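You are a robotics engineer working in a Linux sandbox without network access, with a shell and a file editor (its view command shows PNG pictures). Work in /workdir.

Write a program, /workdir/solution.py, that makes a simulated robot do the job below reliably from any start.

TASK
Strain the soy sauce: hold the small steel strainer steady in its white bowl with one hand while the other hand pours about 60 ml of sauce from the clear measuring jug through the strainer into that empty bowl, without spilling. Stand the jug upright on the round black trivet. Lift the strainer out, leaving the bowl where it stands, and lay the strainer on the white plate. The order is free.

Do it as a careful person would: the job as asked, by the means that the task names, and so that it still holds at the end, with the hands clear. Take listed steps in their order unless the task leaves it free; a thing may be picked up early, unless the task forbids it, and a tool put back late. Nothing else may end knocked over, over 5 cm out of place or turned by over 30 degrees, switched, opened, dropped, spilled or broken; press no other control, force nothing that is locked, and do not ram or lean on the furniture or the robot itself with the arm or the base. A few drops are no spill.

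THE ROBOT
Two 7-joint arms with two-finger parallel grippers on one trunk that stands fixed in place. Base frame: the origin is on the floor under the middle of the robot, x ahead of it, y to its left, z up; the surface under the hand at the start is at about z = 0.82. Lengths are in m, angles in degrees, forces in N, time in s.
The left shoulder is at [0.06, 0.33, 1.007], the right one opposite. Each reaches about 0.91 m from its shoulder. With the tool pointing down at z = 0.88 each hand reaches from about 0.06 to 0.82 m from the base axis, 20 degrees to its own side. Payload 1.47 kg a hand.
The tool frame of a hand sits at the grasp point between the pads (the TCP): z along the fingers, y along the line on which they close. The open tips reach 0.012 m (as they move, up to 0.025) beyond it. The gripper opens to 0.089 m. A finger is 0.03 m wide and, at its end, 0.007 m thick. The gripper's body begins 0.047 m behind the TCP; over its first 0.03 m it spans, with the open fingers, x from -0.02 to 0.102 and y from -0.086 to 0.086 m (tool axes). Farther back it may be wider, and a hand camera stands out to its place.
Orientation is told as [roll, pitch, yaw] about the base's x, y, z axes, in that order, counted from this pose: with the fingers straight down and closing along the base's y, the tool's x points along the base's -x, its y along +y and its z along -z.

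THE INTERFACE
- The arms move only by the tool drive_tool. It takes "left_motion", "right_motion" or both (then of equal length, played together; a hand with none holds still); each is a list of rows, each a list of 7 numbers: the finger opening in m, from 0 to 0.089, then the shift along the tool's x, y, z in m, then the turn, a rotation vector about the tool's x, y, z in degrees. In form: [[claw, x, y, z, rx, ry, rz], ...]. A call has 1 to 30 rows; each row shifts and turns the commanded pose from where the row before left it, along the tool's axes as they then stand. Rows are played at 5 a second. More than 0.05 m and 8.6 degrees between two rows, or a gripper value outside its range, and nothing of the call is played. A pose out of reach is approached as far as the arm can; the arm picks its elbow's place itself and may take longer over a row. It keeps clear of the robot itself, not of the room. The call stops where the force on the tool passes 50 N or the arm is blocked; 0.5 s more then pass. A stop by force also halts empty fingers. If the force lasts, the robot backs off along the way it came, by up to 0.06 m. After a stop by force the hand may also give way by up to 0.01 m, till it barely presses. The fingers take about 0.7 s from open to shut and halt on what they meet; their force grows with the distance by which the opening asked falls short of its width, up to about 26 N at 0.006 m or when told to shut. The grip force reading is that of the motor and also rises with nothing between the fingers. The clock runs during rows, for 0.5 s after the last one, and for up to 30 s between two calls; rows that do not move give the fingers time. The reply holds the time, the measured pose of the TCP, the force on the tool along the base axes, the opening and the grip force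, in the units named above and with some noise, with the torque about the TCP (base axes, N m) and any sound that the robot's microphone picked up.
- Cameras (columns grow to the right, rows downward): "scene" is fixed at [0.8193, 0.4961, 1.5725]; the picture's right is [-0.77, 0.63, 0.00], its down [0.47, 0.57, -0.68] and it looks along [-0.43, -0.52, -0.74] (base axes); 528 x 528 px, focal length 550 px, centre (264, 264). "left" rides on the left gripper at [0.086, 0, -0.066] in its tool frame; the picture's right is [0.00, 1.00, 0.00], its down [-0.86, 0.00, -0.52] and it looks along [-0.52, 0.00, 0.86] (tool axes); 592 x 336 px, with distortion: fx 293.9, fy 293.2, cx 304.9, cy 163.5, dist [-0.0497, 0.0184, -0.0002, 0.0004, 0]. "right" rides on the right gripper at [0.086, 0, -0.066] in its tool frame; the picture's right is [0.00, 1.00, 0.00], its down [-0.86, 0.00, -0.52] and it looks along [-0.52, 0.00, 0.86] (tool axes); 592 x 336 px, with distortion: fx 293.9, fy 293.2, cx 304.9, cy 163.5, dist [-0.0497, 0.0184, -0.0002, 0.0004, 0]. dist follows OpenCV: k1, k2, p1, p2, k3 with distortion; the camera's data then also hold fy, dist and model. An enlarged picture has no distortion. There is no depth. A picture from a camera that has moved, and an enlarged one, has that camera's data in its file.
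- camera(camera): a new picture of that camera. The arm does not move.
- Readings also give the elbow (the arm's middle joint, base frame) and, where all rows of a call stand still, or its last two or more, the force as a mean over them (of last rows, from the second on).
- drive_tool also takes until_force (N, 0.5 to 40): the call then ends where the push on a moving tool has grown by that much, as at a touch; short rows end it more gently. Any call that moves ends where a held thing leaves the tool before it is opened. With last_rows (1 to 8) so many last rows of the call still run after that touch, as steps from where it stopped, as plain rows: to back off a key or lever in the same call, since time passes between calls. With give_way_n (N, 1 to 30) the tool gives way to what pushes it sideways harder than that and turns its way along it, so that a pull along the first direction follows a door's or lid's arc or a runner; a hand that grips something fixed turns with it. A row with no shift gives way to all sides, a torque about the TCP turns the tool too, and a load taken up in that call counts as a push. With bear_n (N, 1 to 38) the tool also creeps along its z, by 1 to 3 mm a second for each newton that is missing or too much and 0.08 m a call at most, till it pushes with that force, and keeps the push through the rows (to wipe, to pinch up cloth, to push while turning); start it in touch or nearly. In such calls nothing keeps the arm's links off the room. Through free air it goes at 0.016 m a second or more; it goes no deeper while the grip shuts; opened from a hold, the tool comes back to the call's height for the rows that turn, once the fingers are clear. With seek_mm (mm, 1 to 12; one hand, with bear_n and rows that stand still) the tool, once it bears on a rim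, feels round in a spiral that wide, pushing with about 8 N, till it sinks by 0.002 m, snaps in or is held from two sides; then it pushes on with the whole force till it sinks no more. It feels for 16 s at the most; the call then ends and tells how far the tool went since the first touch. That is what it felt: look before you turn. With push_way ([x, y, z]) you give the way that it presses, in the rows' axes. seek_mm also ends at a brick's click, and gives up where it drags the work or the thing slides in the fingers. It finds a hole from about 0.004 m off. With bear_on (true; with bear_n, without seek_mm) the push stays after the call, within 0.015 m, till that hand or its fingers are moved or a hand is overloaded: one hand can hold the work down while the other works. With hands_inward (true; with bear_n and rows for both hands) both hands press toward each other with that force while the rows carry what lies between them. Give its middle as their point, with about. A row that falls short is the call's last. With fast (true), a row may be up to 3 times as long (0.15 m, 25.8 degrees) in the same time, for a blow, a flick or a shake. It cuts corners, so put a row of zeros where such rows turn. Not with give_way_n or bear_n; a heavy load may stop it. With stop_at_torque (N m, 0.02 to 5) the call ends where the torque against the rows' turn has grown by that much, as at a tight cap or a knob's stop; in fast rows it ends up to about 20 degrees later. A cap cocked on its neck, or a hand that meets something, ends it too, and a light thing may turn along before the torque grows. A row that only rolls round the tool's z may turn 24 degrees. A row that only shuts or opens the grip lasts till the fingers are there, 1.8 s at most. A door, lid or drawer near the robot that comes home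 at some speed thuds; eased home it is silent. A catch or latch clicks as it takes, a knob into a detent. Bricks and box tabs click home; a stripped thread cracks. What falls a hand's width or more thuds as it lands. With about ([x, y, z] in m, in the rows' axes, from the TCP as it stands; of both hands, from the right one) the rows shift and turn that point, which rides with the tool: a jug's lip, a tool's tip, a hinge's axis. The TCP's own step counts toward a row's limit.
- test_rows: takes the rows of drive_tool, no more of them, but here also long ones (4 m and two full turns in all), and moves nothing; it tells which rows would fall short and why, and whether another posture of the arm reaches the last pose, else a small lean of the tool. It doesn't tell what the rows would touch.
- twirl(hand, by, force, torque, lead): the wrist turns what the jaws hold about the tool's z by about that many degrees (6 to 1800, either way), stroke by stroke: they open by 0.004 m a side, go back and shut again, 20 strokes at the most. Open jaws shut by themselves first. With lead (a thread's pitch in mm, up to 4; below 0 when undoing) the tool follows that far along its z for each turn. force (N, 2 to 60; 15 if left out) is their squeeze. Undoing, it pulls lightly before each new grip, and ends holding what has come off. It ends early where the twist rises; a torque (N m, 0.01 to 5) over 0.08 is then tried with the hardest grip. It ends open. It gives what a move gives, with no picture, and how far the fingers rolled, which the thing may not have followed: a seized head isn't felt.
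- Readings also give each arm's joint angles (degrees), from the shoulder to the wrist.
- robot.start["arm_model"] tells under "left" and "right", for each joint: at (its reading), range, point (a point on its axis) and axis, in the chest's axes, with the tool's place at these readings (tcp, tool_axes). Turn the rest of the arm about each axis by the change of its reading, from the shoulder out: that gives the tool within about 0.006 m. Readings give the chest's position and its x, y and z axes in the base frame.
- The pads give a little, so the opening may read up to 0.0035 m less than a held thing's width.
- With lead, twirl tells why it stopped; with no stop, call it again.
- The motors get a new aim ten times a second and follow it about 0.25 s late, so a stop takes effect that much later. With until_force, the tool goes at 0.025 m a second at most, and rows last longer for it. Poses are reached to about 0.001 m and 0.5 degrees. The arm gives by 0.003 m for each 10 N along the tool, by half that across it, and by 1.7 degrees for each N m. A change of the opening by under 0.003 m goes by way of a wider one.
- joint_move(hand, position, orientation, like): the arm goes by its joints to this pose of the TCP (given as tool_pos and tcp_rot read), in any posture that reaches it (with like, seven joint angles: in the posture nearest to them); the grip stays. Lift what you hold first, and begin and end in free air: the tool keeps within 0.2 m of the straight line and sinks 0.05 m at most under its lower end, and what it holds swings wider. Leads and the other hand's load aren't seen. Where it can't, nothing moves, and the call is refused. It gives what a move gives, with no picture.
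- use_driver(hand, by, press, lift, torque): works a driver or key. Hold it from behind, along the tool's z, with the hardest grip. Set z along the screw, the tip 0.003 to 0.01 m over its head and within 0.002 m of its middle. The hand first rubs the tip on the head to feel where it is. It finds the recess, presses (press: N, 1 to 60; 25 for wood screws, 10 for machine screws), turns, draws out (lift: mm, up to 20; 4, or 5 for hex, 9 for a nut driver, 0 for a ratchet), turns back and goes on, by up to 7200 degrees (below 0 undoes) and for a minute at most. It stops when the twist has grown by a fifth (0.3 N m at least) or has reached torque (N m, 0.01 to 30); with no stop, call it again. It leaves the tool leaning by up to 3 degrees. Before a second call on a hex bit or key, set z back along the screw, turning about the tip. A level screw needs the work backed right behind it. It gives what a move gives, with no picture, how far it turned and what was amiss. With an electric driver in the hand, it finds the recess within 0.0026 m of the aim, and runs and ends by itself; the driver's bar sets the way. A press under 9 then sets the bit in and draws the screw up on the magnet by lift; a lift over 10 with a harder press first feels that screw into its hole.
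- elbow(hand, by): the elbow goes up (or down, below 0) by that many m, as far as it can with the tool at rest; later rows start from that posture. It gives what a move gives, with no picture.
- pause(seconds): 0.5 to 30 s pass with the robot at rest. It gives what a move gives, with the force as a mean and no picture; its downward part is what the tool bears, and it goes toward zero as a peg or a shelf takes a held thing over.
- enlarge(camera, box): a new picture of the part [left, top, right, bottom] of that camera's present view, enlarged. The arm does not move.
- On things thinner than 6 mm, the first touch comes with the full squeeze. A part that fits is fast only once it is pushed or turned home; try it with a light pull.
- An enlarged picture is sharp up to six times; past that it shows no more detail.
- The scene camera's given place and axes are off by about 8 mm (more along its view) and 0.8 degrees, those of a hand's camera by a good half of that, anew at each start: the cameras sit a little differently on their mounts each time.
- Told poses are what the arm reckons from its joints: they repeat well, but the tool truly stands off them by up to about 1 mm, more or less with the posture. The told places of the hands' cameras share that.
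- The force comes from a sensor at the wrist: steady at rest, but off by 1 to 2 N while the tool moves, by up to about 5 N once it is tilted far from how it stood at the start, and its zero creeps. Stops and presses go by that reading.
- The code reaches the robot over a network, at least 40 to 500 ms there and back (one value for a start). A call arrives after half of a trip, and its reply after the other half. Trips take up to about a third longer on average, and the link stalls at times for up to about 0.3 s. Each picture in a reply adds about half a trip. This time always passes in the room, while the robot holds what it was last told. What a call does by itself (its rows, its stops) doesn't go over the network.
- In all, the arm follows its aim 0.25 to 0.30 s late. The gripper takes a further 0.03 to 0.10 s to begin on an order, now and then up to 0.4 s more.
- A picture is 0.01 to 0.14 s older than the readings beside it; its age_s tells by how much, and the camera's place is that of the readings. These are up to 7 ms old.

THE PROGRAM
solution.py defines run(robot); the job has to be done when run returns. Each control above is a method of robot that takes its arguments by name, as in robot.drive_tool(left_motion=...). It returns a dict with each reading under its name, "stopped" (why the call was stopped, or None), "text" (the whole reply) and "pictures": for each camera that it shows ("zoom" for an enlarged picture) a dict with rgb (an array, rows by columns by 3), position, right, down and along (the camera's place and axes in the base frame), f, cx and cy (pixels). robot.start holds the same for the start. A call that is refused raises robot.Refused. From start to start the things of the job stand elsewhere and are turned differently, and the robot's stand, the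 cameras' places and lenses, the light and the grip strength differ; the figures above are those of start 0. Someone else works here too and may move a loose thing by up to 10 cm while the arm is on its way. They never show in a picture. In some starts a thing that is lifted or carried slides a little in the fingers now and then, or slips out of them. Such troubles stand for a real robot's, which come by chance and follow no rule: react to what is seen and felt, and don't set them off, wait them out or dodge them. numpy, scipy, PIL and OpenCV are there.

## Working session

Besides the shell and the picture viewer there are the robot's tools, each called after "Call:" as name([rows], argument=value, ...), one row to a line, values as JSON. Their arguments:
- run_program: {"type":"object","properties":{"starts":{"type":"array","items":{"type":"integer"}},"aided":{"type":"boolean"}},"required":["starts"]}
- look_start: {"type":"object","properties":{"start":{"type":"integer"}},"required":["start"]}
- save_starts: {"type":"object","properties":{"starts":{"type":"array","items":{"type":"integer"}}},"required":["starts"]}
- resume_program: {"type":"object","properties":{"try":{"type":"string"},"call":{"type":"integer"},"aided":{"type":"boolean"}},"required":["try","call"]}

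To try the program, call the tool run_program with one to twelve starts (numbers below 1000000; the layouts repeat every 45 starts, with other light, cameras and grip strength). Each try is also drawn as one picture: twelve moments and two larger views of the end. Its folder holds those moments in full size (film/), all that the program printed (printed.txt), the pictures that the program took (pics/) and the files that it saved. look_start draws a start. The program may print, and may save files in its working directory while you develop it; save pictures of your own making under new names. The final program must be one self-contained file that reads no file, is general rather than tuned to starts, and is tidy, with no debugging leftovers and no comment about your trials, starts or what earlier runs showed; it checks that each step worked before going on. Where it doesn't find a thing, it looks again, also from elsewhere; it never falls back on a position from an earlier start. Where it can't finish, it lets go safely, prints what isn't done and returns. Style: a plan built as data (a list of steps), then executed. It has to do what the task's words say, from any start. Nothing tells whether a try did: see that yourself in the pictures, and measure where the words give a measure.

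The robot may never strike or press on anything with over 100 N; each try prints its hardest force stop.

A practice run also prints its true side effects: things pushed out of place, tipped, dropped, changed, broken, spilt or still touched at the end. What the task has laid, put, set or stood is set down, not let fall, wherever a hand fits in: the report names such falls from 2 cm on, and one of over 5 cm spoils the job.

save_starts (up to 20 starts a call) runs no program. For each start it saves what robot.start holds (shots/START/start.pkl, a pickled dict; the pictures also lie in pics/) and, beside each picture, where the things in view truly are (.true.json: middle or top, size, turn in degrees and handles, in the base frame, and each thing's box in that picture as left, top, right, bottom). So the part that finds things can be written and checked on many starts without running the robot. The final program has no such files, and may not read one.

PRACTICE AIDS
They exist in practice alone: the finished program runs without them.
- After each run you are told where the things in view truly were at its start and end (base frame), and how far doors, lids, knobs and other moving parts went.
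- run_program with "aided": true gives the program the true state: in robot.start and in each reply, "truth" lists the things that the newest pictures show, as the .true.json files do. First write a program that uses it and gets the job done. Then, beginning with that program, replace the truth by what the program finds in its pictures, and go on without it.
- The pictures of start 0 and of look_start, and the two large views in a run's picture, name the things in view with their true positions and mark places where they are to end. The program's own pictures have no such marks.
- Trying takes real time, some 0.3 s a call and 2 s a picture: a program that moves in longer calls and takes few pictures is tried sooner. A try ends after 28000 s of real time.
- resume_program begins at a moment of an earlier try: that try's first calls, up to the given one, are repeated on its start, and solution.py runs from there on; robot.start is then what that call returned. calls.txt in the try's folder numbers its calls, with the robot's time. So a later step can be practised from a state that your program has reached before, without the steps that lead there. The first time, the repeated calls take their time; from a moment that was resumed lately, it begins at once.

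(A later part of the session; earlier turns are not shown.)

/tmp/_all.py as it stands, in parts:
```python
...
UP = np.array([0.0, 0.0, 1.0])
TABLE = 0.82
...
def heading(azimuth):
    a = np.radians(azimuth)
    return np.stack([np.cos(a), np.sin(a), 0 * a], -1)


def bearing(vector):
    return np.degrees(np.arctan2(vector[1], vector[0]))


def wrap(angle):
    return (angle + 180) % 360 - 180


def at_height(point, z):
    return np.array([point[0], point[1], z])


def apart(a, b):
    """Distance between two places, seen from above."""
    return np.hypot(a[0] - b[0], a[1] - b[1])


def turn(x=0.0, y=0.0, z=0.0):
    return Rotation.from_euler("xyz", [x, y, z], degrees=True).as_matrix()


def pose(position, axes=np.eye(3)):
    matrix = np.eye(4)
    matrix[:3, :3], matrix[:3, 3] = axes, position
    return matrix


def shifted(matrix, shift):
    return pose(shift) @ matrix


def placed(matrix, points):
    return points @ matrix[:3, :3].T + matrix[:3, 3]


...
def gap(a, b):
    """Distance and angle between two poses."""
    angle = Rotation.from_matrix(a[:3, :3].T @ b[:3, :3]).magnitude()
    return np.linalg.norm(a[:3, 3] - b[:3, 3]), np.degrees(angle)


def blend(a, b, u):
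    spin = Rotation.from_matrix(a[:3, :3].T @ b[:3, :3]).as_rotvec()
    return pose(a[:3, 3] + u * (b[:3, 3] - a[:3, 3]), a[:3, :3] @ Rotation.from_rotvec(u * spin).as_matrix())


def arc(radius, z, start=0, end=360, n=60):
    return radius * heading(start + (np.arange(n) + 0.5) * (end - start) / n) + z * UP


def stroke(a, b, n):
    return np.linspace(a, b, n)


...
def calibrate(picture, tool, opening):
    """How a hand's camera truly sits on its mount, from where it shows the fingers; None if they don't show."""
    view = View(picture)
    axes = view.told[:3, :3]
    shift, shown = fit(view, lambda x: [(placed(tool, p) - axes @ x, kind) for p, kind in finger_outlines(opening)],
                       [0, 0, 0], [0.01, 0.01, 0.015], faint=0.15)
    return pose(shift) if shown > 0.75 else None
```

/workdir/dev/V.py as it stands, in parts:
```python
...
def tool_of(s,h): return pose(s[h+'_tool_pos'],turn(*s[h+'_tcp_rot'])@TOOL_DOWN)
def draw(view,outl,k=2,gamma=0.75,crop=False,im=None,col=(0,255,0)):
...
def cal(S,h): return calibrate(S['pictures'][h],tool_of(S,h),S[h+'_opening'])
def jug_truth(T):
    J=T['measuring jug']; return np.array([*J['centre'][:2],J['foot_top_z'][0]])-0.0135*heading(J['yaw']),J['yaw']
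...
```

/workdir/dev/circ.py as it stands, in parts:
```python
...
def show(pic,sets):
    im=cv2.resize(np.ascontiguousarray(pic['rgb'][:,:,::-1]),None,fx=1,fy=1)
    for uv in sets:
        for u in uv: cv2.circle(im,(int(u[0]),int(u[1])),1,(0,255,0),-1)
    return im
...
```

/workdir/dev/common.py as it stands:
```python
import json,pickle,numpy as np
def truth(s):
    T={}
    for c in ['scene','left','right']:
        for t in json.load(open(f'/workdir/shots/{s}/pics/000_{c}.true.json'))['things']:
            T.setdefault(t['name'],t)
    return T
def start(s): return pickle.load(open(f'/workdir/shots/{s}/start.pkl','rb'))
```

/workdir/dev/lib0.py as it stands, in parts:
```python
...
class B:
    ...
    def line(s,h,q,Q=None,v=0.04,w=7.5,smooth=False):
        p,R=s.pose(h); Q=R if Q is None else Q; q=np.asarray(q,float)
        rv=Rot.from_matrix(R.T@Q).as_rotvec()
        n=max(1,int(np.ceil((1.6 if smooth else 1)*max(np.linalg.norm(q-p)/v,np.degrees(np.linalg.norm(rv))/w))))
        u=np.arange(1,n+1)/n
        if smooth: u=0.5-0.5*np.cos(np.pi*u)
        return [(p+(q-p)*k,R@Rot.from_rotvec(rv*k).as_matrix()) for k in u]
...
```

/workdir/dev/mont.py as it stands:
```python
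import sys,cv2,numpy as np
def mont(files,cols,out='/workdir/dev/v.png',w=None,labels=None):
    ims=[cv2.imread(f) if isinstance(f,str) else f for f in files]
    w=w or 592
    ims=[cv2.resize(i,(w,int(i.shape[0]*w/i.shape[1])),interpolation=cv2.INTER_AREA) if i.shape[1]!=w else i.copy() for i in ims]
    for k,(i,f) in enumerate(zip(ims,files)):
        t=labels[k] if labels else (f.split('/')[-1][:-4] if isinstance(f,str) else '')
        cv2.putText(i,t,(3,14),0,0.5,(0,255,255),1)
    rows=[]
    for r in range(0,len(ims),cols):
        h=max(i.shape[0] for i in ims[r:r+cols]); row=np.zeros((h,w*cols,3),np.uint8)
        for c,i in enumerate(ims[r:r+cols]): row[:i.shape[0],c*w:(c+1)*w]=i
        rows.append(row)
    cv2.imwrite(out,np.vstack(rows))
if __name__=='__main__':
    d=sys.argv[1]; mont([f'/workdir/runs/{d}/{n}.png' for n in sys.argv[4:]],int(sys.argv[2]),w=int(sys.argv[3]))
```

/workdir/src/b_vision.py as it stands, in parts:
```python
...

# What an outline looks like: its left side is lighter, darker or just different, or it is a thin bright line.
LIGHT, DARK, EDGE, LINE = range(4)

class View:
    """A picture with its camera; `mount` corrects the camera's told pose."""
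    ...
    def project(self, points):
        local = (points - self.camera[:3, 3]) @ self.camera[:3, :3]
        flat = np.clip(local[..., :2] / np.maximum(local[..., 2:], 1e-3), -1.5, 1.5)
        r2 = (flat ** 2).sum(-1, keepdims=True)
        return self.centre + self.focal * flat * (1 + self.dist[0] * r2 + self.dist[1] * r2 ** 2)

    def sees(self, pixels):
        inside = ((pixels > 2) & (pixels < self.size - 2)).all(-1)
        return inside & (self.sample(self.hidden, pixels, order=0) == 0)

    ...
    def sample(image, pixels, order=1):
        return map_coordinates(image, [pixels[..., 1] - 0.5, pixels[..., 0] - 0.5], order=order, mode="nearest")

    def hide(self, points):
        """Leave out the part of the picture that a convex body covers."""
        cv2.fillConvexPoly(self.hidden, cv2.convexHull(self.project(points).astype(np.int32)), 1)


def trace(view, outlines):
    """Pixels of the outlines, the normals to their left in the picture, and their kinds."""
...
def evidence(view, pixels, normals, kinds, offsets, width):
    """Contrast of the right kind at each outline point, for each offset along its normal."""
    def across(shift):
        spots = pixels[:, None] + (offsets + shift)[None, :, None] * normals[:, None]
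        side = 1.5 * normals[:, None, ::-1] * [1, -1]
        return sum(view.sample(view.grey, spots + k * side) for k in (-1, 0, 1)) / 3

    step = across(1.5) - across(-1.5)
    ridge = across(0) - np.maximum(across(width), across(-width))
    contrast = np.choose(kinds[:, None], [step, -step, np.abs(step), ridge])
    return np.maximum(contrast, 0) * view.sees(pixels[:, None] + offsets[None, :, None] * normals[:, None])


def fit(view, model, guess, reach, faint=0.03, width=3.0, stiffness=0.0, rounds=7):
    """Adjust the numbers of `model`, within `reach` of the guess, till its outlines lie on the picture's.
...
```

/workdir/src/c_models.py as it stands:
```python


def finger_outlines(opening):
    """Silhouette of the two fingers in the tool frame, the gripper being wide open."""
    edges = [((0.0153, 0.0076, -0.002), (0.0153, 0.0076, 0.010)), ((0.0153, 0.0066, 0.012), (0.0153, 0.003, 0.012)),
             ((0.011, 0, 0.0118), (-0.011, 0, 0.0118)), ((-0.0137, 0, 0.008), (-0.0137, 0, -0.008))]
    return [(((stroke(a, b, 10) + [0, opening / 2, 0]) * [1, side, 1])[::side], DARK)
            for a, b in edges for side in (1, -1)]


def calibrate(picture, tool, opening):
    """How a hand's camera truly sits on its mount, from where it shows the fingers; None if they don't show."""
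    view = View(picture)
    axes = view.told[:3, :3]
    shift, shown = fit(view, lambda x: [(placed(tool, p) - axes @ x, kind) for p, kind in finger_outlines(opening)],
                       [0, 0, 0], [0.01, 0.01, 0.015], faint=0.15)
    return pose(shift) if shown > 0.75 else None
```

View /workdir/dev/v.png

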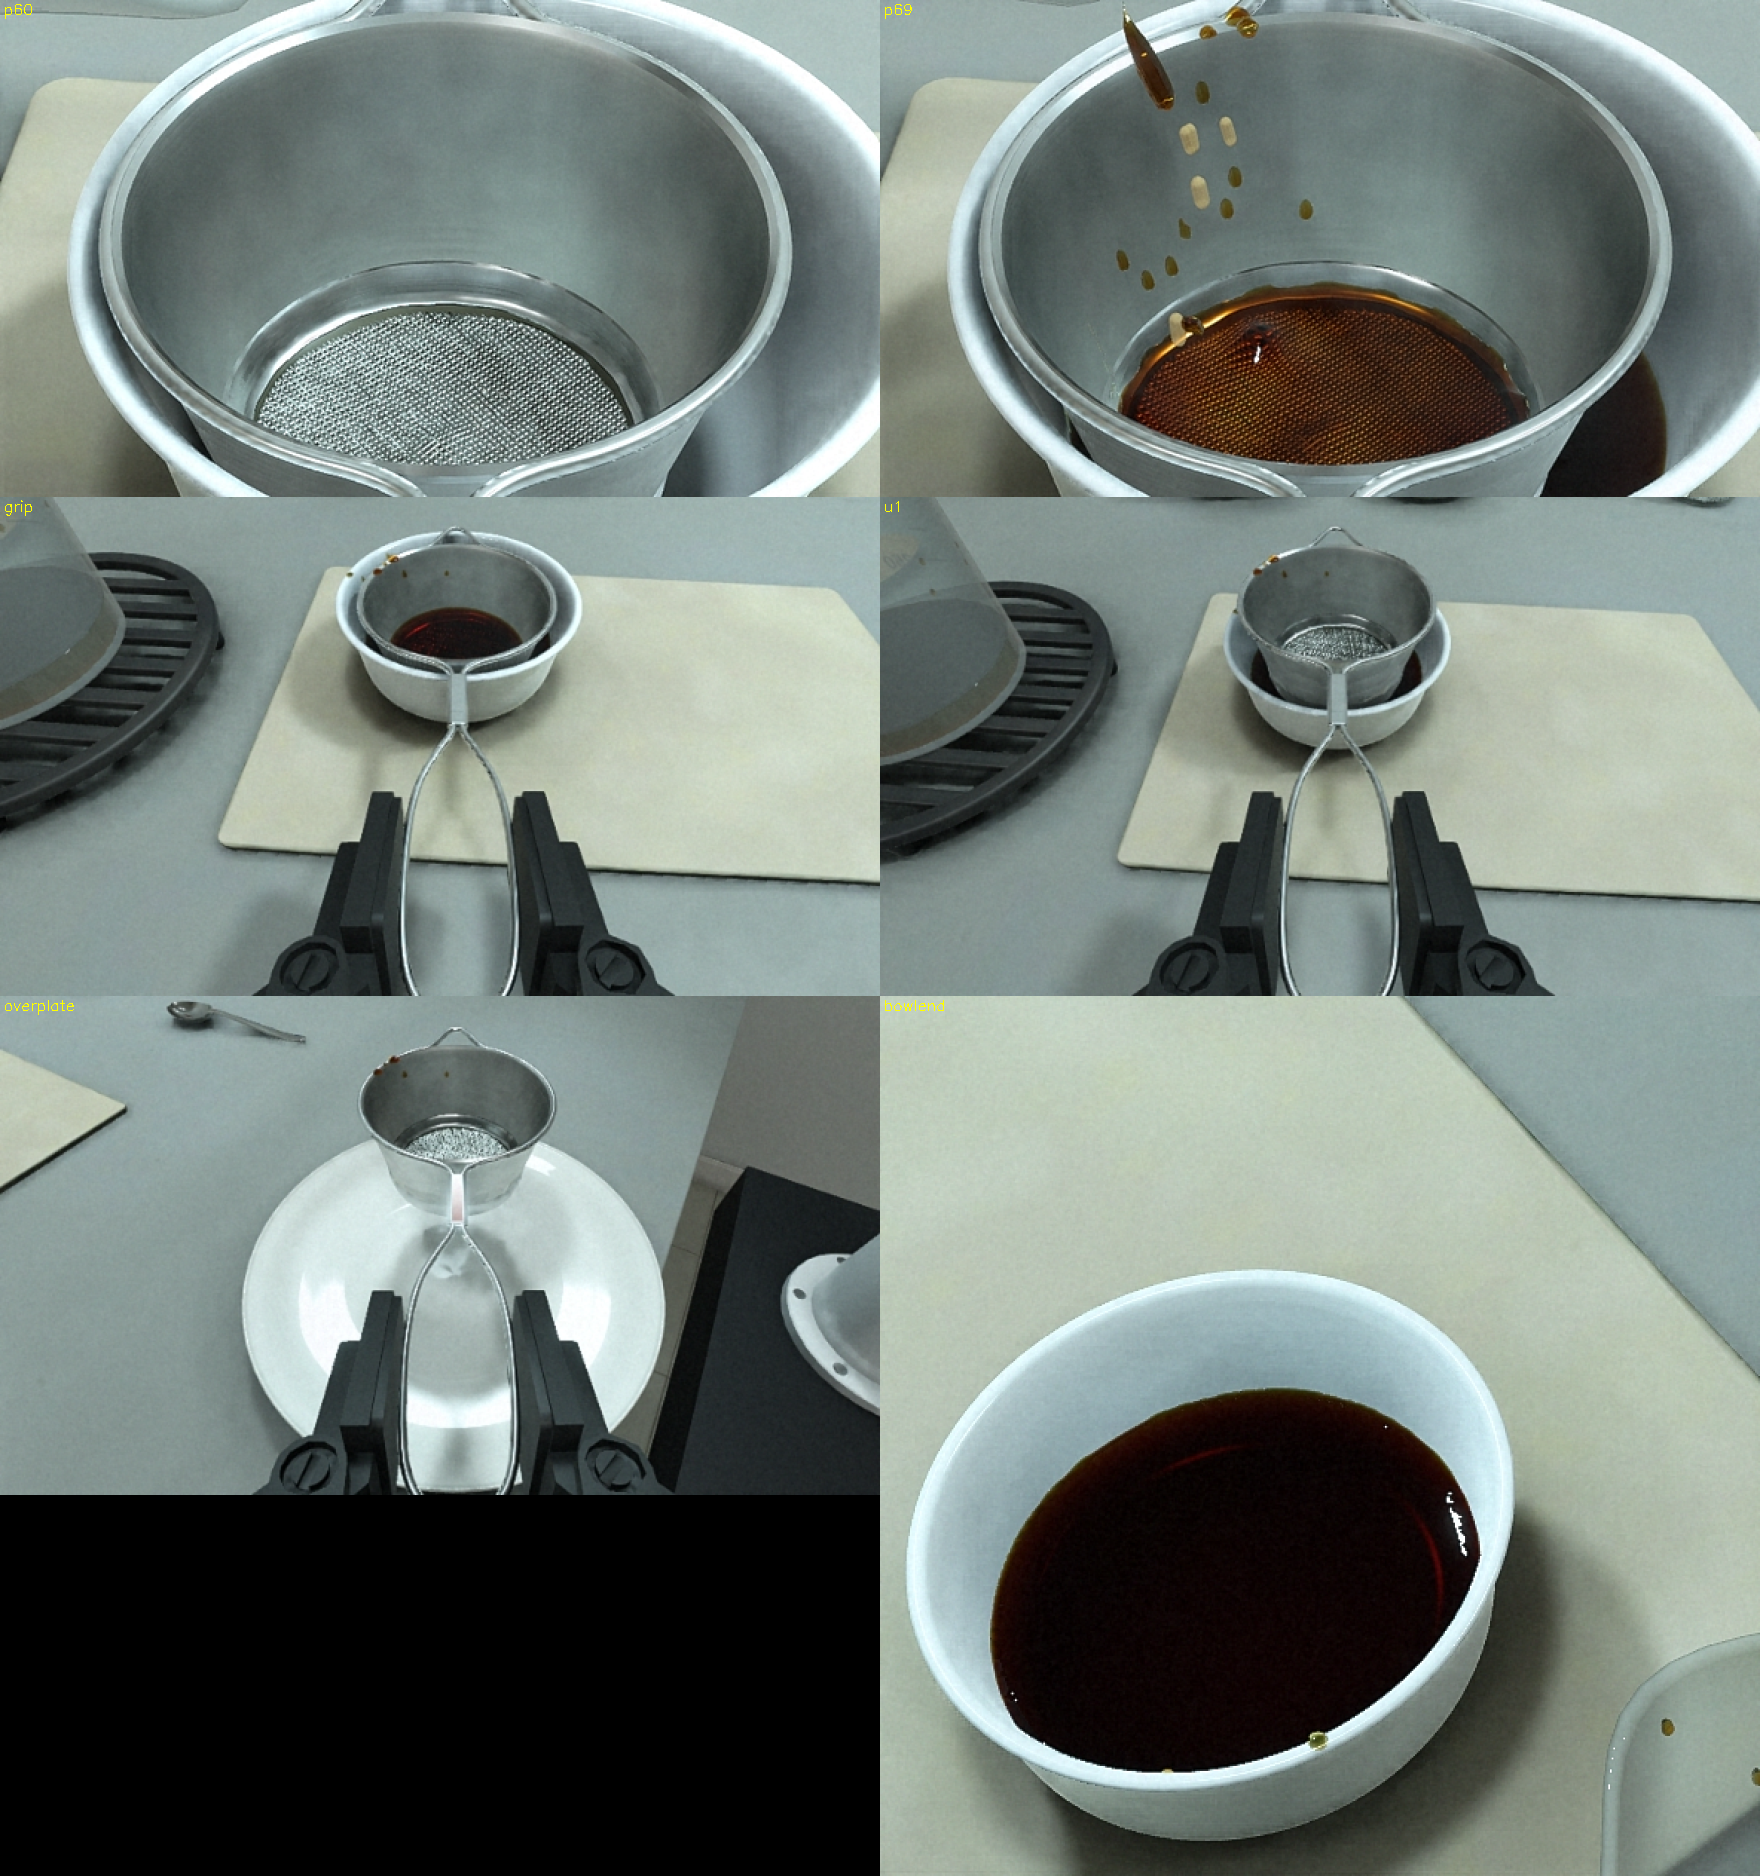

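```bash
cd /workdir/src; python3 - <<'EOF'
s=open('b_vision.py').read()
s=s.replace('''# What an outline looks like: its left side is lighter, darker or just different, or it is a thin bright line.
LIGHT, DARK, EDGE, LINE = range(4)''','''# What an outline looks like: lighter, darker or just different on its left, a bright line, or a line of any shade.
LIGHT, DARK, EDGE, LINE, WIRE = range(5)''')
s=s.replace('''    step = across(1.5) - across(-1.5)
    ridge = across(0) - np.maximum(across(width), across(-width))
    contrast = np.choose(kinds[:, None], [step, -step, np.abs(step), ridge])
    return np.maximum(contrast, 0) * view.sees(pixels[:, None] + offsets[None, :, None] * normals[:, None])
''','''    step = across(1.5) - across(-1.5)
    middle, left, right = across(0), across(width), across(-width)
    ridge, groove = middle - np.maximum(left, right), np.minimum(left, right) - middle
    contrast = np.choose(kinds[:, None], [step, -step, np.abs(step), ridge, np.maximum(ridge, groove)])
    return np.maximum(contrast, 0) * view.sees(pixels[:, None] + offsets[None, :, None] * normals[:, None])
''')
s+='''

def ground_grid(area, step):
    (x0, x1), (y0, y1) = area
    x, y = np.meshgrid(np.arange(x0, x1, step), np.arange(y0, y1, step), indexing="ij")
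    return np.stack([x, y, 0 * x], -1)


def scan(view, rings, base, area, count, step=0.002):
    """The likeliest places in the area for something that shows these level rings (radius, height, kind, contrast)."""
    pad = int(max(ring[0] for ring in rings) / step) + 5
    grid = ground_grid([(low - pad * step, high + pad * step) for low, high in area], step)
    rows, cols = np.array(grid.shape[:2]) - 2 * pad
    score = np.zeros((rows, cols), np.float32)
    for radius, height, kind, full in rings:
        pixels = view.project(grid + (base + height) * UP)
        plan = np.where(view.sees(pixels), view.sample(view.grey, pixels), np.nan)
        for way in arc(1, 0, n=48):
            corners = [pad + np.rint(way[:2] * (radius / step + k)).astype(int) for k in (-2, 0, 2)]
            inner, middle, outer = (plan[i:i + rows, j:j + cols] for i, j in corners)
            contrast = {LIGHT: inner - outer, DARK: outer - inner, LINE: middle - np.maximum(inner, outer)}[kind]
            score += np.nan_to_num(np.clip(contrast / full, -0.3, 1))
    peaks = np.argwhere(score == cv2.dilate(score, np.ones((21, 21), np.uint8)))
    peaks = peaks[np.argsort(-score[tuple(peaks.T)])[:count]]
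    return [grid[i + pad, j + pad] + base * UP for i, j in peaks]
'''
open('b_vision.py','w').write(s)
EOF
cat >> c_models.py <<'EOF'


def hide_fingers(view, tool, opening):
    for side in (1, -1):
        for thickness, tip in ((0.010, 0.027 - 0.15 * opening), (0.018, 0.019 - 0.15 * opening), (0.034, -0.016)):
            view.hide(placed(tool, np.array([[x, side * (opening / 2 + y), z] for x in (-0.016, 0.017)
                                             for y in (-0.001, thickness) for z in (-0.05, tip)])))


# Each thing is described in its own frame: origin under the middle of its round part, x toward its handle.
JUG_HEIGHT, JUG_RIM, JUG_FOOT, JUG_BAR = 0.145, 0.060, 0.051, 0.0935
JUG_LIP = np.array([-0.073, 0, JUG_HEIGHT])
BASKET_HEIGHT, BASKET_RIM = 0.0445, 0.0385
BOARD, TRIVET, PLATE = TABLE + 0.004, TABLE + 0.018, TABLE + 0.0075
BOWL_FLOOR = BOARD + 0.004


def jug_body():
    return np.vstack([arc(JUG_RIM + 0.004, JUG_HEIGHT), arc(JUG_FOOT + 0.004, 0), JUG_LIP * 1.05]
                     + [[0.103, y, z] for y in (-0.015, 0.015) for z in (0.02, 0.142)])


def jug_outlines(eye):
    """Rim with its spout, sides and handle as they show from `eye`."""
    angles = np.arange(2.5, 360, 5)
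    rim = (0.0585 + 0.0125 * np.exp(-((angles - 180) / 16) ** 2))[:, None] * heading(angles) + 0.144 * UP
    bend = np.array([0.074, 0, 0.113]) + 0.0198 * heading(np.linspace(80, 10, 8))[:, [0, 2, 1]]
    spine = np.vstack([stroke([0.062, 0, 0.133], [0.074, 0, 0.133], 6), bend,
                       stroke([0.094, 0, 0.11], [0.092, 0, 0.04], 12)])
    along = np.gradient(spine, axis=0)
    thin = np.cross(along / np.linalg.norm(along, axis=1, keepdims=True), [0, 1, 0])
    normal = np.cross(along, eye - spine)
    wide, deep = 0.011 * normal[:, 1:2], 0.0052 * (normal * thin).sum(1, keepdims=True)
    bulge = (0.011 * wide * [0, 1, 0] + 0.0052 * deep * thin) / np.hypot(wide, deep)
    return [(rim, LINE), (spine + bulge, EDGE), (spine - bulge, EDGE)]


def standing_jug_outlines(eye):
    side = bearing(eye) + 180
    spread = 180 if np.hypot(eye[0], eye[1]) < 0.06 else 90
    return jug_outlines(eye) + [(arc(0.048, 0.022, side - spread, side + spread, 30), DARK)]


def strainer_outlines(eye):
    """Ring of the basket and wire loop of the handle."""
    reach = np.array([0.073, 0.078, 0.084, 0.090, 0.096, 0.102, 0.108, 0.114, 0.120, 0.126, 0.132, 0.138, 0.143, 0.147])
    half = np.array([15, 45, 76, 100, 117, 128, 134, 136, 135, 131, 124, 111, 90, 55]) * 1e-4
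    side = np.column_stack([reach, half, np.full(len(reach), BASKET_HEIGHT)])
    loop = np.vstack([side, [0.149, 0, BASKET_HEIGHT], side[::-1] * [1, -1, 1]])
    loop = np.insert(loop, np.arange(1, len(loop)), (loop[1:] + loop[:-1]) / 2, axis=0)
    return [(arc(BASKET_RIM - 0.0008, BASKET_HEIGHT, 15, 345, 40), WIRE), (loop, WIRE)]


class Shape:
    """How a thing looks: rings to find it by, outlines to place it by, and how much of them has to show."""

    def __init__(self, rings, outlines=None, faint=0.03, line=0.003, enough=0.6):
        self.rings, self.faint, self.line, self.enough, self.round = rings, faint, line, enough, outlines is None
        self.outlines = outlines or (lambda eye: [(arc(radius, z), kind) for radius, z, kind, _ in rings])

    def seen_from(self, view, place):
        eye = placed(np.linalg.inv(place), view.camera[:3, 3])
        return [(placed(place, points), kind) for points, kind in self.outlines(eye)]

    def width(self, view, place):
        return np.clip(self.line * view.focal[0] / np.linalg.norm(place[:3, 3] - view.camera[:3, 3]), 2.5, 12)

    def refine(self, view, place, shift=0.008, twist=8.0):
        """Best place near a given one for the thing standing upright, and the share of it that shows there."""
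        def moved(x):
            return shifted(place, [x[0], x[1], 0]) @ pose([0, 0, 0], turn(z=0 if self.round else x[2]))

        x, shown = fit(view, lambda x: self.seen_from(view, moved(x)), [0, 0, 0], [shift, shift, twist], self.faint,
                       self.width(view, place))
        return moved(x), shown

    def facing(self, view, spot):
        """The thing at this spot, turned the way that suits the picture best."""
        def match(place):
            pixels, normals, kinds = trace(view, self.seen_from(view, place))
            found = evidence(view, pixels, normals, kinds, np.arange(-2.0, 3.0), self.width(view, place))
            return np.log1p(found.max(1) / self.faint).sum()

        return max((pose(spot, turn(z=yaw)) for yaw in range(0, 360, 360 if self.round else 3)), key=match)

    def find(self, view, base, area):
        """Place of the thing within the area, or None."""
        found = [self.refine(view, self.facing(view, spot)) for spot in scan(view, self.rings, base, area, 3)]
        self.all=found
        place, shown = max(found, key=lambda item: item[1])
        return place if shown >= self.enough else None


SHAPES = {
    "jug": Shape([(0.048, 0.022, DARK, 0.3), (0.0585, 0.144, LINE, 0.04)], standing_jug_outlines, faint=0.015),
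    "strainer": Shape([(BASKET_RIM, BASKET_HEIGHT, LINE, 0.15)], strainer_outlines, faint=0.04, line=0.002),
    "bowl": Shape([(0.0493, 0.041, LINE, 0.1)], faint=0.03, line=0.005),
    "plate": Shape([(0.0992, 0.0195, LIGHT, 0.2)], faint=0.12),
    "trivet": Shape([(0.085, 0.016, DARK, 0.3)], faint=0.12),
}
EOF
cd /workdir/dev; cat >> V.py <<'EOF'
def true_places(T):
    o={}
    if 'measuring jug' in T: a,y=jug_truth(T); o['jug']=pose(a,turn(z=y))
    if 'steel strainer' in T: S=T['steel strainer']; o['strainer']=pose(at_height(S['centre'],S['foot_top_z'][0])-0.0487*heading(S['yaw']),turn(z=S['yaw']))
    if 'small bowl' in T: o['bowl']=pose(at_height(T['small bowl']['centre'],BOARD))
    if 'side plate' in T: o['plate']=pose(at_height(T['side plate']['centre'],TABLE))
    if 'trivet' in T: o['trivet']=pose(at_height(T['trivet']['top'],TABLE))
    return o
def sview(S,h):
    v=View(S['pictures'][h],cal(S,h)); hide_fingers(v,tool_of(S,h),S[h+'_opening']); return v
EOF
cat > t2.py <<'EOF'
from V import *
name=sys.argv[1]; sh=SHAPES[name]; ims=[]; lab=[]; G=[];Bd=[]; t=time.time()
for s in range(int(sys.argv[2]),int(sys.argv[3])):
    S=start(s); P=true_places(truth(s))[name]
    for h in('left','right'):
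        v=sview(S,h); vis=v.sees(trace(v,sh.seen_from(v,P))[0]).mean()
        sh.find(v,P[2,3],[(0.15,0.95),(-0.6,0.55)])
        good=[(sc,p) for p,sc in sh.all if apart(p[:3,3],P[:3,3])<0.015 and (sh.round or gap(p,P)[1]<10)]
        bad=[(sc,p) for p,sc in sh.all if not(apart(p[:3,3],P[:3,3])<0.015 and (sh.round or gap(p,P)[1]<10))]
        g=max(good,key=lambda x:x[0]) if good else None; b=max(bad,key=lambda x:x[0]) if bad else (0,P)
        if g: G.append([vis,g[0],*(1000*(g[1]-P)[:2,3]),0 if sh.round else wrap(bearing(g[1][:,0])-bearing(P[:,0]))])
        Bd.append(b[0])
        if (vis>0.7 and (not g or g[0]<sh.enough)) or b[0]>sh.enough-0.05:
            print(s,h,'vis %.2f'%vis,'good',g and round(g[0],2),'bad %.2f'%b[0],b[1][:2,3])
            if len(ims)<12:
                im=draw(v,sh.seen_from(v,b[1]),k=1,col=(255,0,255)); ims.append(draw(v,sh.seen_from(v,g[1]) if g else None,k=1,im=im)); lab.append('%d %s'%(s,h))
G=np.array(G); print(len(G),'mean',G.mean(0),'sd',G.std(0),'min',G.min(0),'max',G.max(0),'bad',np.sort(Bd)[-5:],time.time()-t)
if ims: mont(ims,3,labels=lab,out='/workdir/dev/v_%s.png'%name)
EOF
(python3 t2.py plate 0 30; python3 t2.py trivet 0 30;python3 t2.py bowl 0 30) > /tmp/o1 2>&1 & python3 t2.py jug 0 30; wait; cat /tmp/o1
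```

```text
0 left vis 1.00 good 0.75 bad 0.61 [0.6843 0.047 ]
0 right vis 0.67 good 0.94 bad 0.83 [0.8977 0.1332]
1 left vis 0.95 good 0.76 bad 0.60 [0.7237 0.0019]
1 right vis 1.00 good 0.82 bad 0.56 [0.7303 0.0104]
2 left vis 1.00 good 0.78 bad 0.77 [ 0.679  -0.0088]
2 right vis 0.99 good 0.84 bad 0.60 [0.6712 0.0135]
3 left vis 1.00 good 0.77 bad 0.72 [0.8221 0.0239]
3 right vis 0.94 good 0.8 bad 0.78 [0.6545 0.2418]
4 right vis 0.00 good None bad 0.81 [ 0.6707 -0.0193]
5 left vis 1.00 good 0.62 bad 0.81 [0.7648 0.0326]
5 right vis 0.80 good 0.83 bad 0.82 [0.6922 0.2801]
6 left vis 1.00 good 0.92 bad 0.55 [0.9269 0.0055]
6 right vis 0.09 good None bad 0.71 [ 0.7174 -0.6075]
7 left vis 1.00 good 0.68 bad 0.58 [0.6378 0.3242]
7 right vis 0.00 good None bad 0.68 [ 0.8079 -0.4542]
8 left vis 0.92 good 0.71 bad 0.73 [0.4281 0.5109]
8 right vis 0.62 good 0.94 bad 0.86 [0.6116 0.175 ]
9 left vis 0.94 good 0.58 bad 0.55 [0.6361 0.0581]
9 right vis 0.71 good None bad 0.71 [0.5666 0.168 ]
10 left vis 1.00 good 0.66 bad 0.78 [0.7987 0.1416]
10 right vis 0.18 good None bad 0.71 [ 0.7634 -0.0023]
11 left vis 0.49 good None bad 0.61 [0.327 0.043]
11 right vis 0.83 good 0.87 bad 0.63 [0.604 0.144]
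12 left vis 1.00 good 0.69 bad 0.68 [0.7147 0.017 ]
12 right vis 0.92 good 0.86 bad 0.83 [0.611  0.2326]
13 left vis 0.82 good 0.66 bad 0.62 [0.5488 0.2083]
13 right vis 0.97 good 0.8 bad 0.80 [0.6481 0.2334]
14 left vis 1.00 good 0.62 bad 0.82 [ 0.7597 -0.007 ]
14 right vis 0.77 good 0.88 bad 0.58 [0.7273 0.0012]
15 left vis 0.38 good None bad 0.71 [0.6599 0.0476]
15 right vis 0.74 good 0.7 bad 0.66 [0.6298 0.0543]
16 left vis 1.00 good 0.84 bad 0.60 [0.6833 0.0499]
16 right vis 0.03 good None bad 0.73 [0.6171 0.2645]
17 left vis 1.00 good 0.64 bad 0.73 [ 0.8381 -0.4938]
17 right vis 0.54 good 0.99 bad 0.70 [0.8204 0.0578]
18 left vis 1.00 good 0.71 bad 0.59 [0.6275 0.2653]
18 right vis 1.00 good 0.82 bad 0.65 [ 0.7198 -0.6189]
19 left vis 0.78 good 0.72 bad 0.62 [ 0.7019 -0.0125]
19 right vis 0.69 good 0.79 bad 0.84 [0.6166 0.2145]
20 right vis 1.00 good 0.8 bad 0.92 [ 0.9212 -0.0141]
21 left vis 1.00 good 0.69 bad 0.61 [0.7536 0.0621]
21 right vis 0.68 good 0.91 bad 0.86 [0.6654 0.29  ]
22 left vis 1.00 good 0.77 bad 0.75 [0.7862 0.2011]
22 right vis 0.79 good 0.89 bad 0.63 [ 0.697 -0.594]
23 left vis 1.00 good 0.68 bad 0.70 [ 0.7537 -0.0046]
23 right vis 1.00 good 0.82 bad 0.78 [0.688  0.2474]
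24 left vis 1.00 good 0.71 bad 0.64 [0.6841 0.0171]
24 right vis 0.25 good None bad 0.81 [ 0.9276 -0.0633]
25 left vis 0.36 good None bad 0.75 [0.595  0.0328]
25 right vis 0.06 good None bad 0.77 [0.625  0.2248]
26 left vis 1.00 good 0.62 bad 0.65 [ 0.6602 -0.053 ]
26 right vis 0.87 good 0.92 bad 0.74 [ 0.7176 -0.0684]
27 left vis 1.00 good 0.68 bad 0.75 [0.8093 0.0805]
27 right vis 0.40 good None bad 0.91 [0.736  0.3315]
28 left vis 0.69 good None bad 0.78 [ 0.7165 -0.0381]
28 right vis 1.00 good 0.81 bad 0.56 [ 0.7117 -0.0124]
29 left vis 0.97 good 0.93 bad 0.88 [0.7626 0.0159]
29 right vis 0.85 good 0.89 bad 0.55 [0.7162 0.0208]
47 mean [ 0.9138  0.7817 -1.332   0.0683 -0.002 ] sd [0.1224 0.1004 1.7719 1.6159 1.3   ] min [ 0.539   0.5822 -5.6132 -3.8363 -3.2988] max [1.     0.9875 2.5503 4.3678 3.1536] bad [0.8588 0.8617 0.875  0.9125 0.9219] 50.74540948867798
28 left vis 0.00 good None bad 0.67 [0.39   0.5407]
49 mean [ 0.7323  0.9762 -1.214   0.9057  0.    ] sd [0.2263 0.0884 1.9709 2.748  0.    ] min [ 0.25    0.5833 -6.6974 -4.1583  0.    ] max [1.     1.0385 3.6192 9.5016 0.    ] bad [0.5    0.5    0.5167 0.5366 0.6667] 13.037278175354004
0 left vis 1.00 good 0.88 bad 0.85 [0.642  0.2453]
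0 right vis 0.50 good None bad 0.94 [0.6404 0.2328]
1 left vis 1.00 good 0.77 bad 0.92 [0.6574 0.2125]
1 right vis 0.52 good None bad 0.91 [0.6627 0.2066]
2 left vis 1.00 good 0.83 bad 0.55 [ 0.651  -0.0281]
2 right vis 0.70 good None bad 0.80 [0.5957 0.1954]
3 left vis 1.00 good 0.83 bad 0.90 [0.665  0.2174]
3 right vis 0.52 good None bad 0.82 [0.6535 0.2048]
4 left vis 1.00 good None bad 0.87 [0.6538 0.2166]
4 right vis 0.00 good None bad 0.79 [ 0.8034 -0.5472]
5 left vis 0.97 good 0.76 bad 0.93 [0.6885 0.246 ]
5 right vis 0.43 good None bad 0.93 [0.6912 0.2392]
6 right vis 0.82 good None bad 0.69 [0.618  0.2383]
7 left vis 1.00 good 0.82 bad 0.90 [0.6911 0.3112]
7 right vis 0.00 good None bad 0.71 [0.7245 0.1383]
8 right vis 0.68 good None bad 0.84 [0.5836 0.1378]
9 left vis 1.00 good 0.97 bad 0.72 [0.3643 0.1003]
9 right vis 0.95 good 0.67 bad 0.84 [0.3476 0.2164]
10 left vis 1.00 good None bad 0.92 [0.7677 0.1827]
10 right vis 0.00 good None bad 0.57 [0.7363 0.0219]
11 right vis 0.48 good None bad 0.97 [0.6352 0.1199]
12 left vis 1.00 good 0.8 bad 0.80 [0.6426 0.2341]
12 right vis 0.60 good None bad 0.95 [0.6479 0.2184]
13 right vis 0.77 good None bad 0.79 [0.5976 0.2011]
14 left vis 1.00 good 0.88 bad 0.56 [0.4283 0.5353]
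14 right vis 0.65 good None bad 0.88 [0.6603 0.1766]
15 right vis 0.60 good None bad 0.92 [0.6507 0.2323]
16 right vis 0.62 good None bad 0.97 [0.6495 0.248 ]
17 right vis 0.28 good 0.79 bad 0.73 [0.7888 0.0739]
18 left vis 1.00 good 0.8 bad 0.80 [0.678 0.249]
18 right vis 0.55 good None bad 0.94 [0.6743 0.2423]
19 left vis 1.00 good 0.87 bad 0.90 [0.6228 0.1765]
19 right vis 0.58 good None bad 0.81 [0.623  0.1775]
20 left vis 1.00 good 0.9 bad 0.92 [0.6526 0.2624]
20 right vis 0.63 good None bad 0.87 [0.6556 0.2513]
21 left vis 1.00 good 0.77 bad 0.83 [0.6894 0.2746]
21 right vis 0.53 good None bad 0.80 [0.6956 0.2615]
22 left vis 1.00 good 0.83 bad 0.88 [0.7385 0.2333]
22 right vis 0.27 good None bad 0.83 [0.7335 0.2204]
23 left vis 1.00 good 0.7 bad 0.92 [0.6813 0.2072]
23 right vis 0.58 good None bad 0.79 [0.6834 0.2052]
24 left vis 1.00 good None bad 0.92 [0.7007 0.2001]
24 right vis 0.38 good None bad 1.00 [0.6974 0.1928]
25 right vis 0.60 good None bad 0.87 [0.613 0.185]
26 left vis 1.00 good 0.85 bad 0.64 [0.3963 0.4678]
27 left vis 1.00 good 0.73 bad 0.97 [0.7344 0.2969]
27 right vis 0.50 good 0.88 bad 0.68 [0.7766 0.3398]
28 left vis 1.00 good None bad 0.92 [0.6418 0.1832]
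28 right vis 0.43 good None bad 0.96 [0.6438 0.1814]
29 left vis 1.00 good 0.63 bad 0.61 [ 0.4191 -0.2371]
29 right vis 0.30 good None bad 0.97 [0.7357 0.21  ]
30 mean [ 0.9361  0.81   -2.4043  0.5675  0.    ] sd [0.1797 0.0713 7.5096 3.3532 0.    ] min [  0.2833   0.6333 -14.8266  -4.1557   0.    ] max [ 1.      0.9667 10.7446  9.2023  0.    ] bad [0.9667 0.9697 0.9697 0.975  1.    ] 12.461858987808228
0 left vis 1.00 good 0.92 bad 1.02 [ 0.9449 -0.019 ]
0 right vis 1.00 good 0.92 bad 0.75 [ 0.9428 -0.026 ]
2 right vis 1.00 good 0.93 bad 0.98 [ 0.9084 -0.0524]
3 left vis 1.00 good 0.9 bad 0.58 [0.6696 0.2063]
7 right vis 0.52 good 0.97 bad 0.71 [0.7274 0.133 ]
9 left vis 1.00 good 0.92 bad 0.96 [ 0.9157 -0.0055]
9 right vis 1.00 good 0.98 bad 1.00 [ 0.9227 -0.0095]
11 right vis 1.00 good 0.97 bad 1.00 [ 0.9436 -0.1366]
12 right vis 0.55 good 0.97 bad 0.83 [ 0.947 -0.042]
13 left vis 1.00 good 0.93 bad 1.07 [ 0.9026 -0.0512]
13 right vis 0.47 good 1.0 bad 0.83 [ 0.9017 -0.0584]
15 left vis 0.90 good 0.84 bad 1.00 [ 0.9028 -0.0023]
15 right vis 0.43 good 1.0 bad 1.00 [ 0.8946 -0.0065]
16 right vis 0.87 good 0.92 bad 1.00 [ 0.9508 -0.009 ]
19 left vis 0.95 good 0.81 bad 0.62 [ 0.933  -0.0588]
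26 left vis 0.60 good 0.89 bad 0.75 [ 0.9364 -0.1358]
26 right vis 1.00 good 0.87 bad 0.72 [0.6421 0.1388]
27 right vis 0.52 good 0.97 bad 0.62 [0.784  0.2887]
60 mean [ 0.7831  0.9065 -4.5484 -0.4519  0.    ] sd [0.2259 0.0831 3.1092 3.0701 0.    ] min [  0.1167   0.5    -12.2601  -5.7292   0.    ] max [1.     1.     4.1056 6.451  0.    ] bad [1.     1.     1.     1.0227 1.0667] 12.42811632156372
```

```bash
cd /workdir/src; cat > d_robot.py <<'EOF'


# ------------------------------------------------------------------- hands

class Setback(Exception):
    """Something did not work out; the plan takes stock and may try again."""


class Hand:
    """One arm with its gripper, its camera and what it holds."""

    def __init__(self, cell, side):
        self.cell, self.side, self.sign = cell, side, 1 if side == "left" else -1
        self.shoulder = np.array([0.06, 0.33 * self.sign, 1.007])
        self.goal = self.tool()
        self.claw = min(self.read("opening"), 0.089)
        self.load = None
        picture = cell.reply["pictures"][side]
        self.mount = calibrate(picture, self.goal, self.read("opening"))
        self.lens = np.linalg.inv(self.goal) @ View(picture).told

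    def read(self, name):
        return self.cell.reply[f"{self.side}_{name}"]

    def tool(self):
        return pose(self.read("tool_pos"), turn(*self.read("tcp_rot")) @ TOOL_DOWN)

    def outward(self, point):
        return bearing(point - self.shoulder)

    def follow(self, poses, **options):
        """Play poses as rows; raises a Setback where the arm is stopped or falls short."""
        rows = []
        for before, after in zip([self.goal] + poses, poses):
            step = np.linalg.inv(before) @ after
            spin = Rotation.from_matrix(step[:3, :3]).as_rotvec(degrees=True)
            rows.append([float(value) for value in (self.claw, *step[:3, 3], *spin)])
        for first in range(0, len(rows), 30):
            self.cell.call("drive_tool", **{f"{self.side}_motion": rows[first:first + 30]}, **options)
            if self.cell.reply["stopped"]:
                self.goal = self.tool()
                raise Setback(self.cell.reply["stopped"])
        distance, angle = gap(poses[-1], self.tool())
        self.goal = poses[-1] if distance < 0.003 and angle < 1.2 else self.tool()
        if distance > 0.012 or angle > 5:
            raise Setback(f"the {self.side} arm fell short of its goal")

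    def glide(self, path, speed=0.2, spin=40.0, **options):
        """Follow path(0..1), easing in and out, at these top speeds (m/s, degrees/s)."""
        offset = np.linalg.inv(path(0)) @ self.goal

        def joined(u):
            return path(u) @ blend(offset, np.eye(4), u)

        steps = np.array([gap(joined(u), joined(u + 0.05)) for u in np.arange(20) * 0.05])
        count = int(np.ceil(20 * 5 * np.pi / 2 * (steps / [speed, spin]).max())) + 1
        self.follow([joined(0.5 - 0.5 * np.cos(np.pi * (k + 1) / count)) for k in range(count)], **options)

    def move(self, goal, speed=0.2, spin=40.0, **options):
        start = self.goal
        self.glide(lambda u: blend(start, goal, u), speed, spin, **options)

    def shift(self, by, speed=0.2, **options):
        self.move(shifted(self.goal, by), speed, **options)

    def wrist_azimuth(self):
        """Azimuth of the tool, counted so that it tells how far the wrist is wound."""
        wound = self.sign * self.read("joint angles")[6] + self.outward(self.goal[:3, 3])
        return wound + wrap(bearing(self.goal[:3, 1]) + 90 - wound)

    def swing(self, position, azimuth, pitch):
        """Go through free air, turning the way that the wrist allows."""
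        axes = self.goal[:3, :3]
        start = np.array([*self.goal[:3, 3], self.wrist_azimuth(), np.degrees(np.arctan2(-axes[2, 2], axes[2, 0]))])
        change = np.array([*position, azimuth, pitch]) - start
        self.glide(lambda u: pose((start + u * change)[:3], aim(*(start + u * change)[3:])), 0.24, 42)

    def watch(self, point, distance, slope, azimuth=0.0):
        """Point the camera at a place, looking down by `slope` from this far."""
        pitch = slope - np.degrees(np.arccos(self.lens[2, 2]))
        self.swing(point - aim(azimuth, pitch) @ (self.lens[:3, 3] + distance * self.lens[:3, 2]), azimuth, pitch)

    def rise(self, height):
        if self.goal[2, 3] < height:
            self.shift((height - self.goal[2, 3]) * UP)

    def grip(self, opening):
        self.claw = opening
        self.follow([self.goal])
        return self.read("opening")

    def holds(self, thinnest, thickest):
        return self.claw == 0 and thinnest < self.read("opening") < thickest

    def held(self):
        return self.goal @ self.load

    def carry(self, path, speed, spin, **options):
        """Take what the hand holds along path(0..1)."""
        grasp = np.linalg.inv(self.load)
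        self.glide(lambda u: path(u) @ grasp, speed, spin, **options)

    def bring(self, place, speed, spin=20.0, **options):
        start = self.held()
        self.carry(lambda u: blend(start, place, u), speed, spin, **options)

    def look(self):
        picture = self.cell.robot.camera(camera=self.side)["pictures"][self.side]
        if self.mount is None and self.read("opening") > 0.085:
            self.mount = calibrate(picture, self.tool(), self.read("opening"))
        return self.view_of(picture)

    def enlarge(self, box):
        return self.view_of(self.cell.robot.enlarge(camera=self.side, box=box)["pictures"]["zoom"])

    def view_of(self, picture):
        view = View(picture, np.eye(4) if self.mount is None else self.mount)
        hide_fingers(view, self.tool(), self.read("opening"))
        return view
EOF
cd /workdir/dev; cat > c1.py <<'EOF'

import pickle
class Cell:
    def __init__(s,robot):
        s.robot,s.reply=robot,robot.start; s.left,s.right=Hand(s,'left'),Hand(s,'right'); s.n=0; s.T={}; s.note(robot.start)
    def note(s,r):
        t=r.get('truth') or []
        if isinstance(t,dict): t=t.get('things',t)
        for x in t: s.T[x['name']]=x
    def call(s,name,**kw):
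        s.reply=r=getattr(s.robot,name)(**kw)
        for h in('left','right'):
            if h+'_motion' in kw: print('   ',h[0],'t',r['t'],len(kw[h+'_motion']),r[h+'_tool_pos'],r[h+'_joint angles'],r[h+'_elbow'][2],r[h+'_ft_force'],r[h+'_moment'],r[h+'_opening'],r['stopped'] or '')
    def shot(s,cam,tag,box=None):
        r=s.robot.camera(camera=cam) if box is None else s.robot.enlarge(camera=cam,box=box)
        s.note(r); pic=r['pictures'][cam if box is None else 'zoom']; h=getattr(s,cam,None)
        pickle.dump(dict(pic=pic,cam=cam,state={k:v for k,v in r.items() if k!='pictures'},last={k:v for k,v in s.reply.items() if k!='pictures'},T=dict(s.T),mount=h and h.mount,load=h and h.load),open(tag+'.pkl','wb'))
        cv2.imwrite(tag+'.png',np.ascontiguousarray(pic['rgb'][:,:,::-1])); print(tag)
        return h and h.view_of(pic)
    def jug(s):
        J=s.T['measuring jug']; return np.array([*J['centre'][:2],TABLE])-0.0135*heading(J['yaw']),J['yaw']
    def strainer(s):
        S=s.T['steel strainer']; return at_height(S['centre'],BOWL_FLOOR)-0.0487*heading(S['yaw']),S['yaw']
    def show(s,n): print('      truth',s.T[n])
def run(robot):
    c=Cell(robot); L,R=c.left,c.right
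    R.watch(np.array([0.42,-0.38,TABLE]),0.48,85); c.shot('right','r0')
    L.watch(np.array([0.45,0.14,TABLE]),0.5,85); c.shot('left','l1')
    L.watch(np.array([0.68,0.12,TABLE]),0.45,72); c.shot('left','l2')
    ax,yaw=c.jug(); L.watch(ax+0.145*UP-[0.015,0,0],0.22,88); c.shot('left','top')
    ax,yaw=c.jug(); bw=np.array(c.T['small bowl']['centre'])
    spot=np.array([bw[0]-0.28,max(0.16,bw[1]+0.11),TABLE]); d=wrap(150-yaw)
    a0=min([yaw+180*k for k in range(-3,3)],key=lambda a:max(abs(a-L.outward(ax+0.087*heading(yaw))),abs(a+d-L.outward(spot+0.087*heading(150)))))
    G=lambda ax,yaw:ax+0.087*heading(yaw)+0.122*UP
    L.claw=0.05; L.swing(G(ax,yaw)+0.1*UP,a0,90); c.shot('left','prepinch'); c.show('measuring jug')
    ax2,yaw2=c.jug()
    if apart(ax,ax2)>0.005: print('MOVED'); return
    L.shift(-0.1*UP,0.08); c.shot('left','pinch'); print(L.grip(0))
    L.glide(lambda u:pose(G(ax+(spot-ax)*u,yaw)+0.002*UP,aim(a0,90)),0.08)
    L.glide(lambda u:pose(G(spot,yaw+d*u)+0.002*UP,aim(a0+d*u,90)),0.08,40)
    L.shift(-0.002*UP); L.grip(0.05); L.shift(0.13*UP); c.shot('left','postpinch')
    ax,yaw=c.jug(); J=pose(ax,turn(z=yaw)); A=aim(-90,12); grasp=pose(np.array([JUG_BAR,0,0.101])-0.012*A[:,2],A)
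    pre=J@grasp@pose([0,0,-0.06]); L.claw=0.03
    L.swing(pre[:3,3]+0.14*UP,yaw-90,12); c.shot('left','highside'); L.move(pre); c.shot('left','preside'); c.show('measuring jug')
    L.move(J@grasp,0.05); c.shot('left','side'); L.grip(0); c.shot('left','gripped'); c.show('measuring jug')
    L.load=np.linalg.inv(grasp)
    L.bring(shifted(J,0.04*UP),0.05); c.shot('left','lifted'); c.show('measuring jug')
    tv=np.array(c.T['trivet']['top']); yt=max(100,122+L.outward(tv))
    L.bring(pose(tv+0.022*UP,turn(z=yt)),0.12); c.shot('left','hover'); c.show('measuring jug')
    K,sy=c.strainer(); A=aim(180,22); sg=pose(np.array([0.118,0,BASKET_HEIGHT])-0.01*A[:,2],A); S=pose(K,turn(z=sy))
    R.claw=0.055; P=S@sg
    R.swing(P[:3,3]+0.16*UP-0.02*heading(sy+180),wrap(sy+180),30); c.shot('right','shigh')
    K,sy=c.strainer(); S=pose(K,turn(z=sy)); P=S@sg
    R.move(shifted(P@pose([0,0,-0.02]),0.04*UP)); c.shot('right','spre'); R.move(P,0.05); R.grip(0); R.load=np.linalg.inv(sg)
    v=c.shot('right','sgrip'); ring=K+BASKET_HEIGHT*UP; u=v.project(ring); box=[int(u[0]-100),max(0,int(u[1]-60)),int(u[0]+100),max(0,int(u[1]-60))+113]
    c.shot('right','empty',box); c.show('steel strainer')
    yh=max(100,122+L.outward(K+[0,0.15,0]))
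    def tilted(th):
        u=min(1,th/55); y=yh+(90-yh)*u; t=np.radians(th)
        z=max(ring[2]+0.02,0.858+0.145*np.cos(t)-0.022*np.sin(t))
        return pose(at_height(ring,z)+(0.006+0.07*(1-u)**2)*heading(y),turn(y=-th,z=y))@pose(-JUG_LIP)
    L.bring(tilted(0),0.1); L.carry(lambda u:tilted(58*u),0.15,20); c.shot('left','t58'); c.shot('right','t58r'); c.show('measuring jug')
    th=58
    for nx in (64,66,68,69,70,71,72):
        L.carry(lambda u:tilted(th+(nx-th)*u),0.1,5); th=nx; c.call('pause',seconds=3); print(th,c.reply['left_ft_force'],c.reply['left_moment']); c.shot('right','p%d'%th,box)
    c.shot('left','t72'); c.show('measuring jug')
    L.carry(lambda u:tilted(72-12*u),0.1,15); c.call('pause',seconds=2); c.shot('right','pend',box)
    L.carry(lambda u:tilted(60-60*u),0.15,20); c.shot('left','back'); c.shot('right','backr'); c.shot('scene','backs')
    tv=np.array(c.T['trivet']['top'])
    L.bring(pose(tv+0.022*UP,turn(z=yt)),0.1); c.shot('left','hover2'); c.shot('right','hover2r'); c.show('measuring jug')
    for k in range(8):
        L.bring(pose(tv+(0.016-0.003*k)*UP,turn(z=yt)),0.03); c.call('pause',seconds=0.6); print(16-3*k,c.reply['left_ft_force'],c.reply['left_moment'])
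    c.shot('left','down'); c.show('measuring jug')
    L.grip(0.03); L.load=None; L.move(L.goal@pose([0,0,-0.06]),0.08); c.shot('left','off'); L.shift(0.15*UP); L.watch(at_height(tv,0.9),0.36,70,yt-90); c.shot('left','jugend'); c.show('measuring jug')
    L.watch(np.array([0.6,0.36,TABLE]),0.45,70,20)
    R.bring(shifted(S,0.058*UP),0.04); c.shot('right','slift'); c.show('steel strainer')
    pl=np.array(c.T['side plate']['centre'])
    def cost(a):
        W=pl-0.32*heading(a); return abs(apart(W,R.shoulder)-0.43)+2*max(0,0.17-W[0])+(not 50<R.outward(W)-a<155)
    a=min(range(-115,21,5),key=cost); print('plate az',a)
    R.bring(pose(at_height(pl+0.03*heading(a),PLATE+0.055),turn(z=a+180)),0.15,30); c.shot('right','overplate'); c.show('steel strainer')
    pl=np.array(c.T['side plate']['centre'])
    R.bring(pose(at_height(pl+0.03*heading(a),PLATE-0.001),turn(z=a+180)),0.05); c.shot('right','laid'); c.show('steel strainer')
    R.grip(0.055); R.load=None; R.shift(0.1*UP); R.watch(at_height(pl,0.85),0.33,70,a); c.shot('right','plateend'); c.show('steel strainer')
    L.watch(at_height(bw,0.85),0.25,75,0); c.shot('left','bowlend',[205,107,405,220])
EOF
cat ../src/[a-d]_*.py c1.py > ../solution.py
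```

```text
(no output)
```

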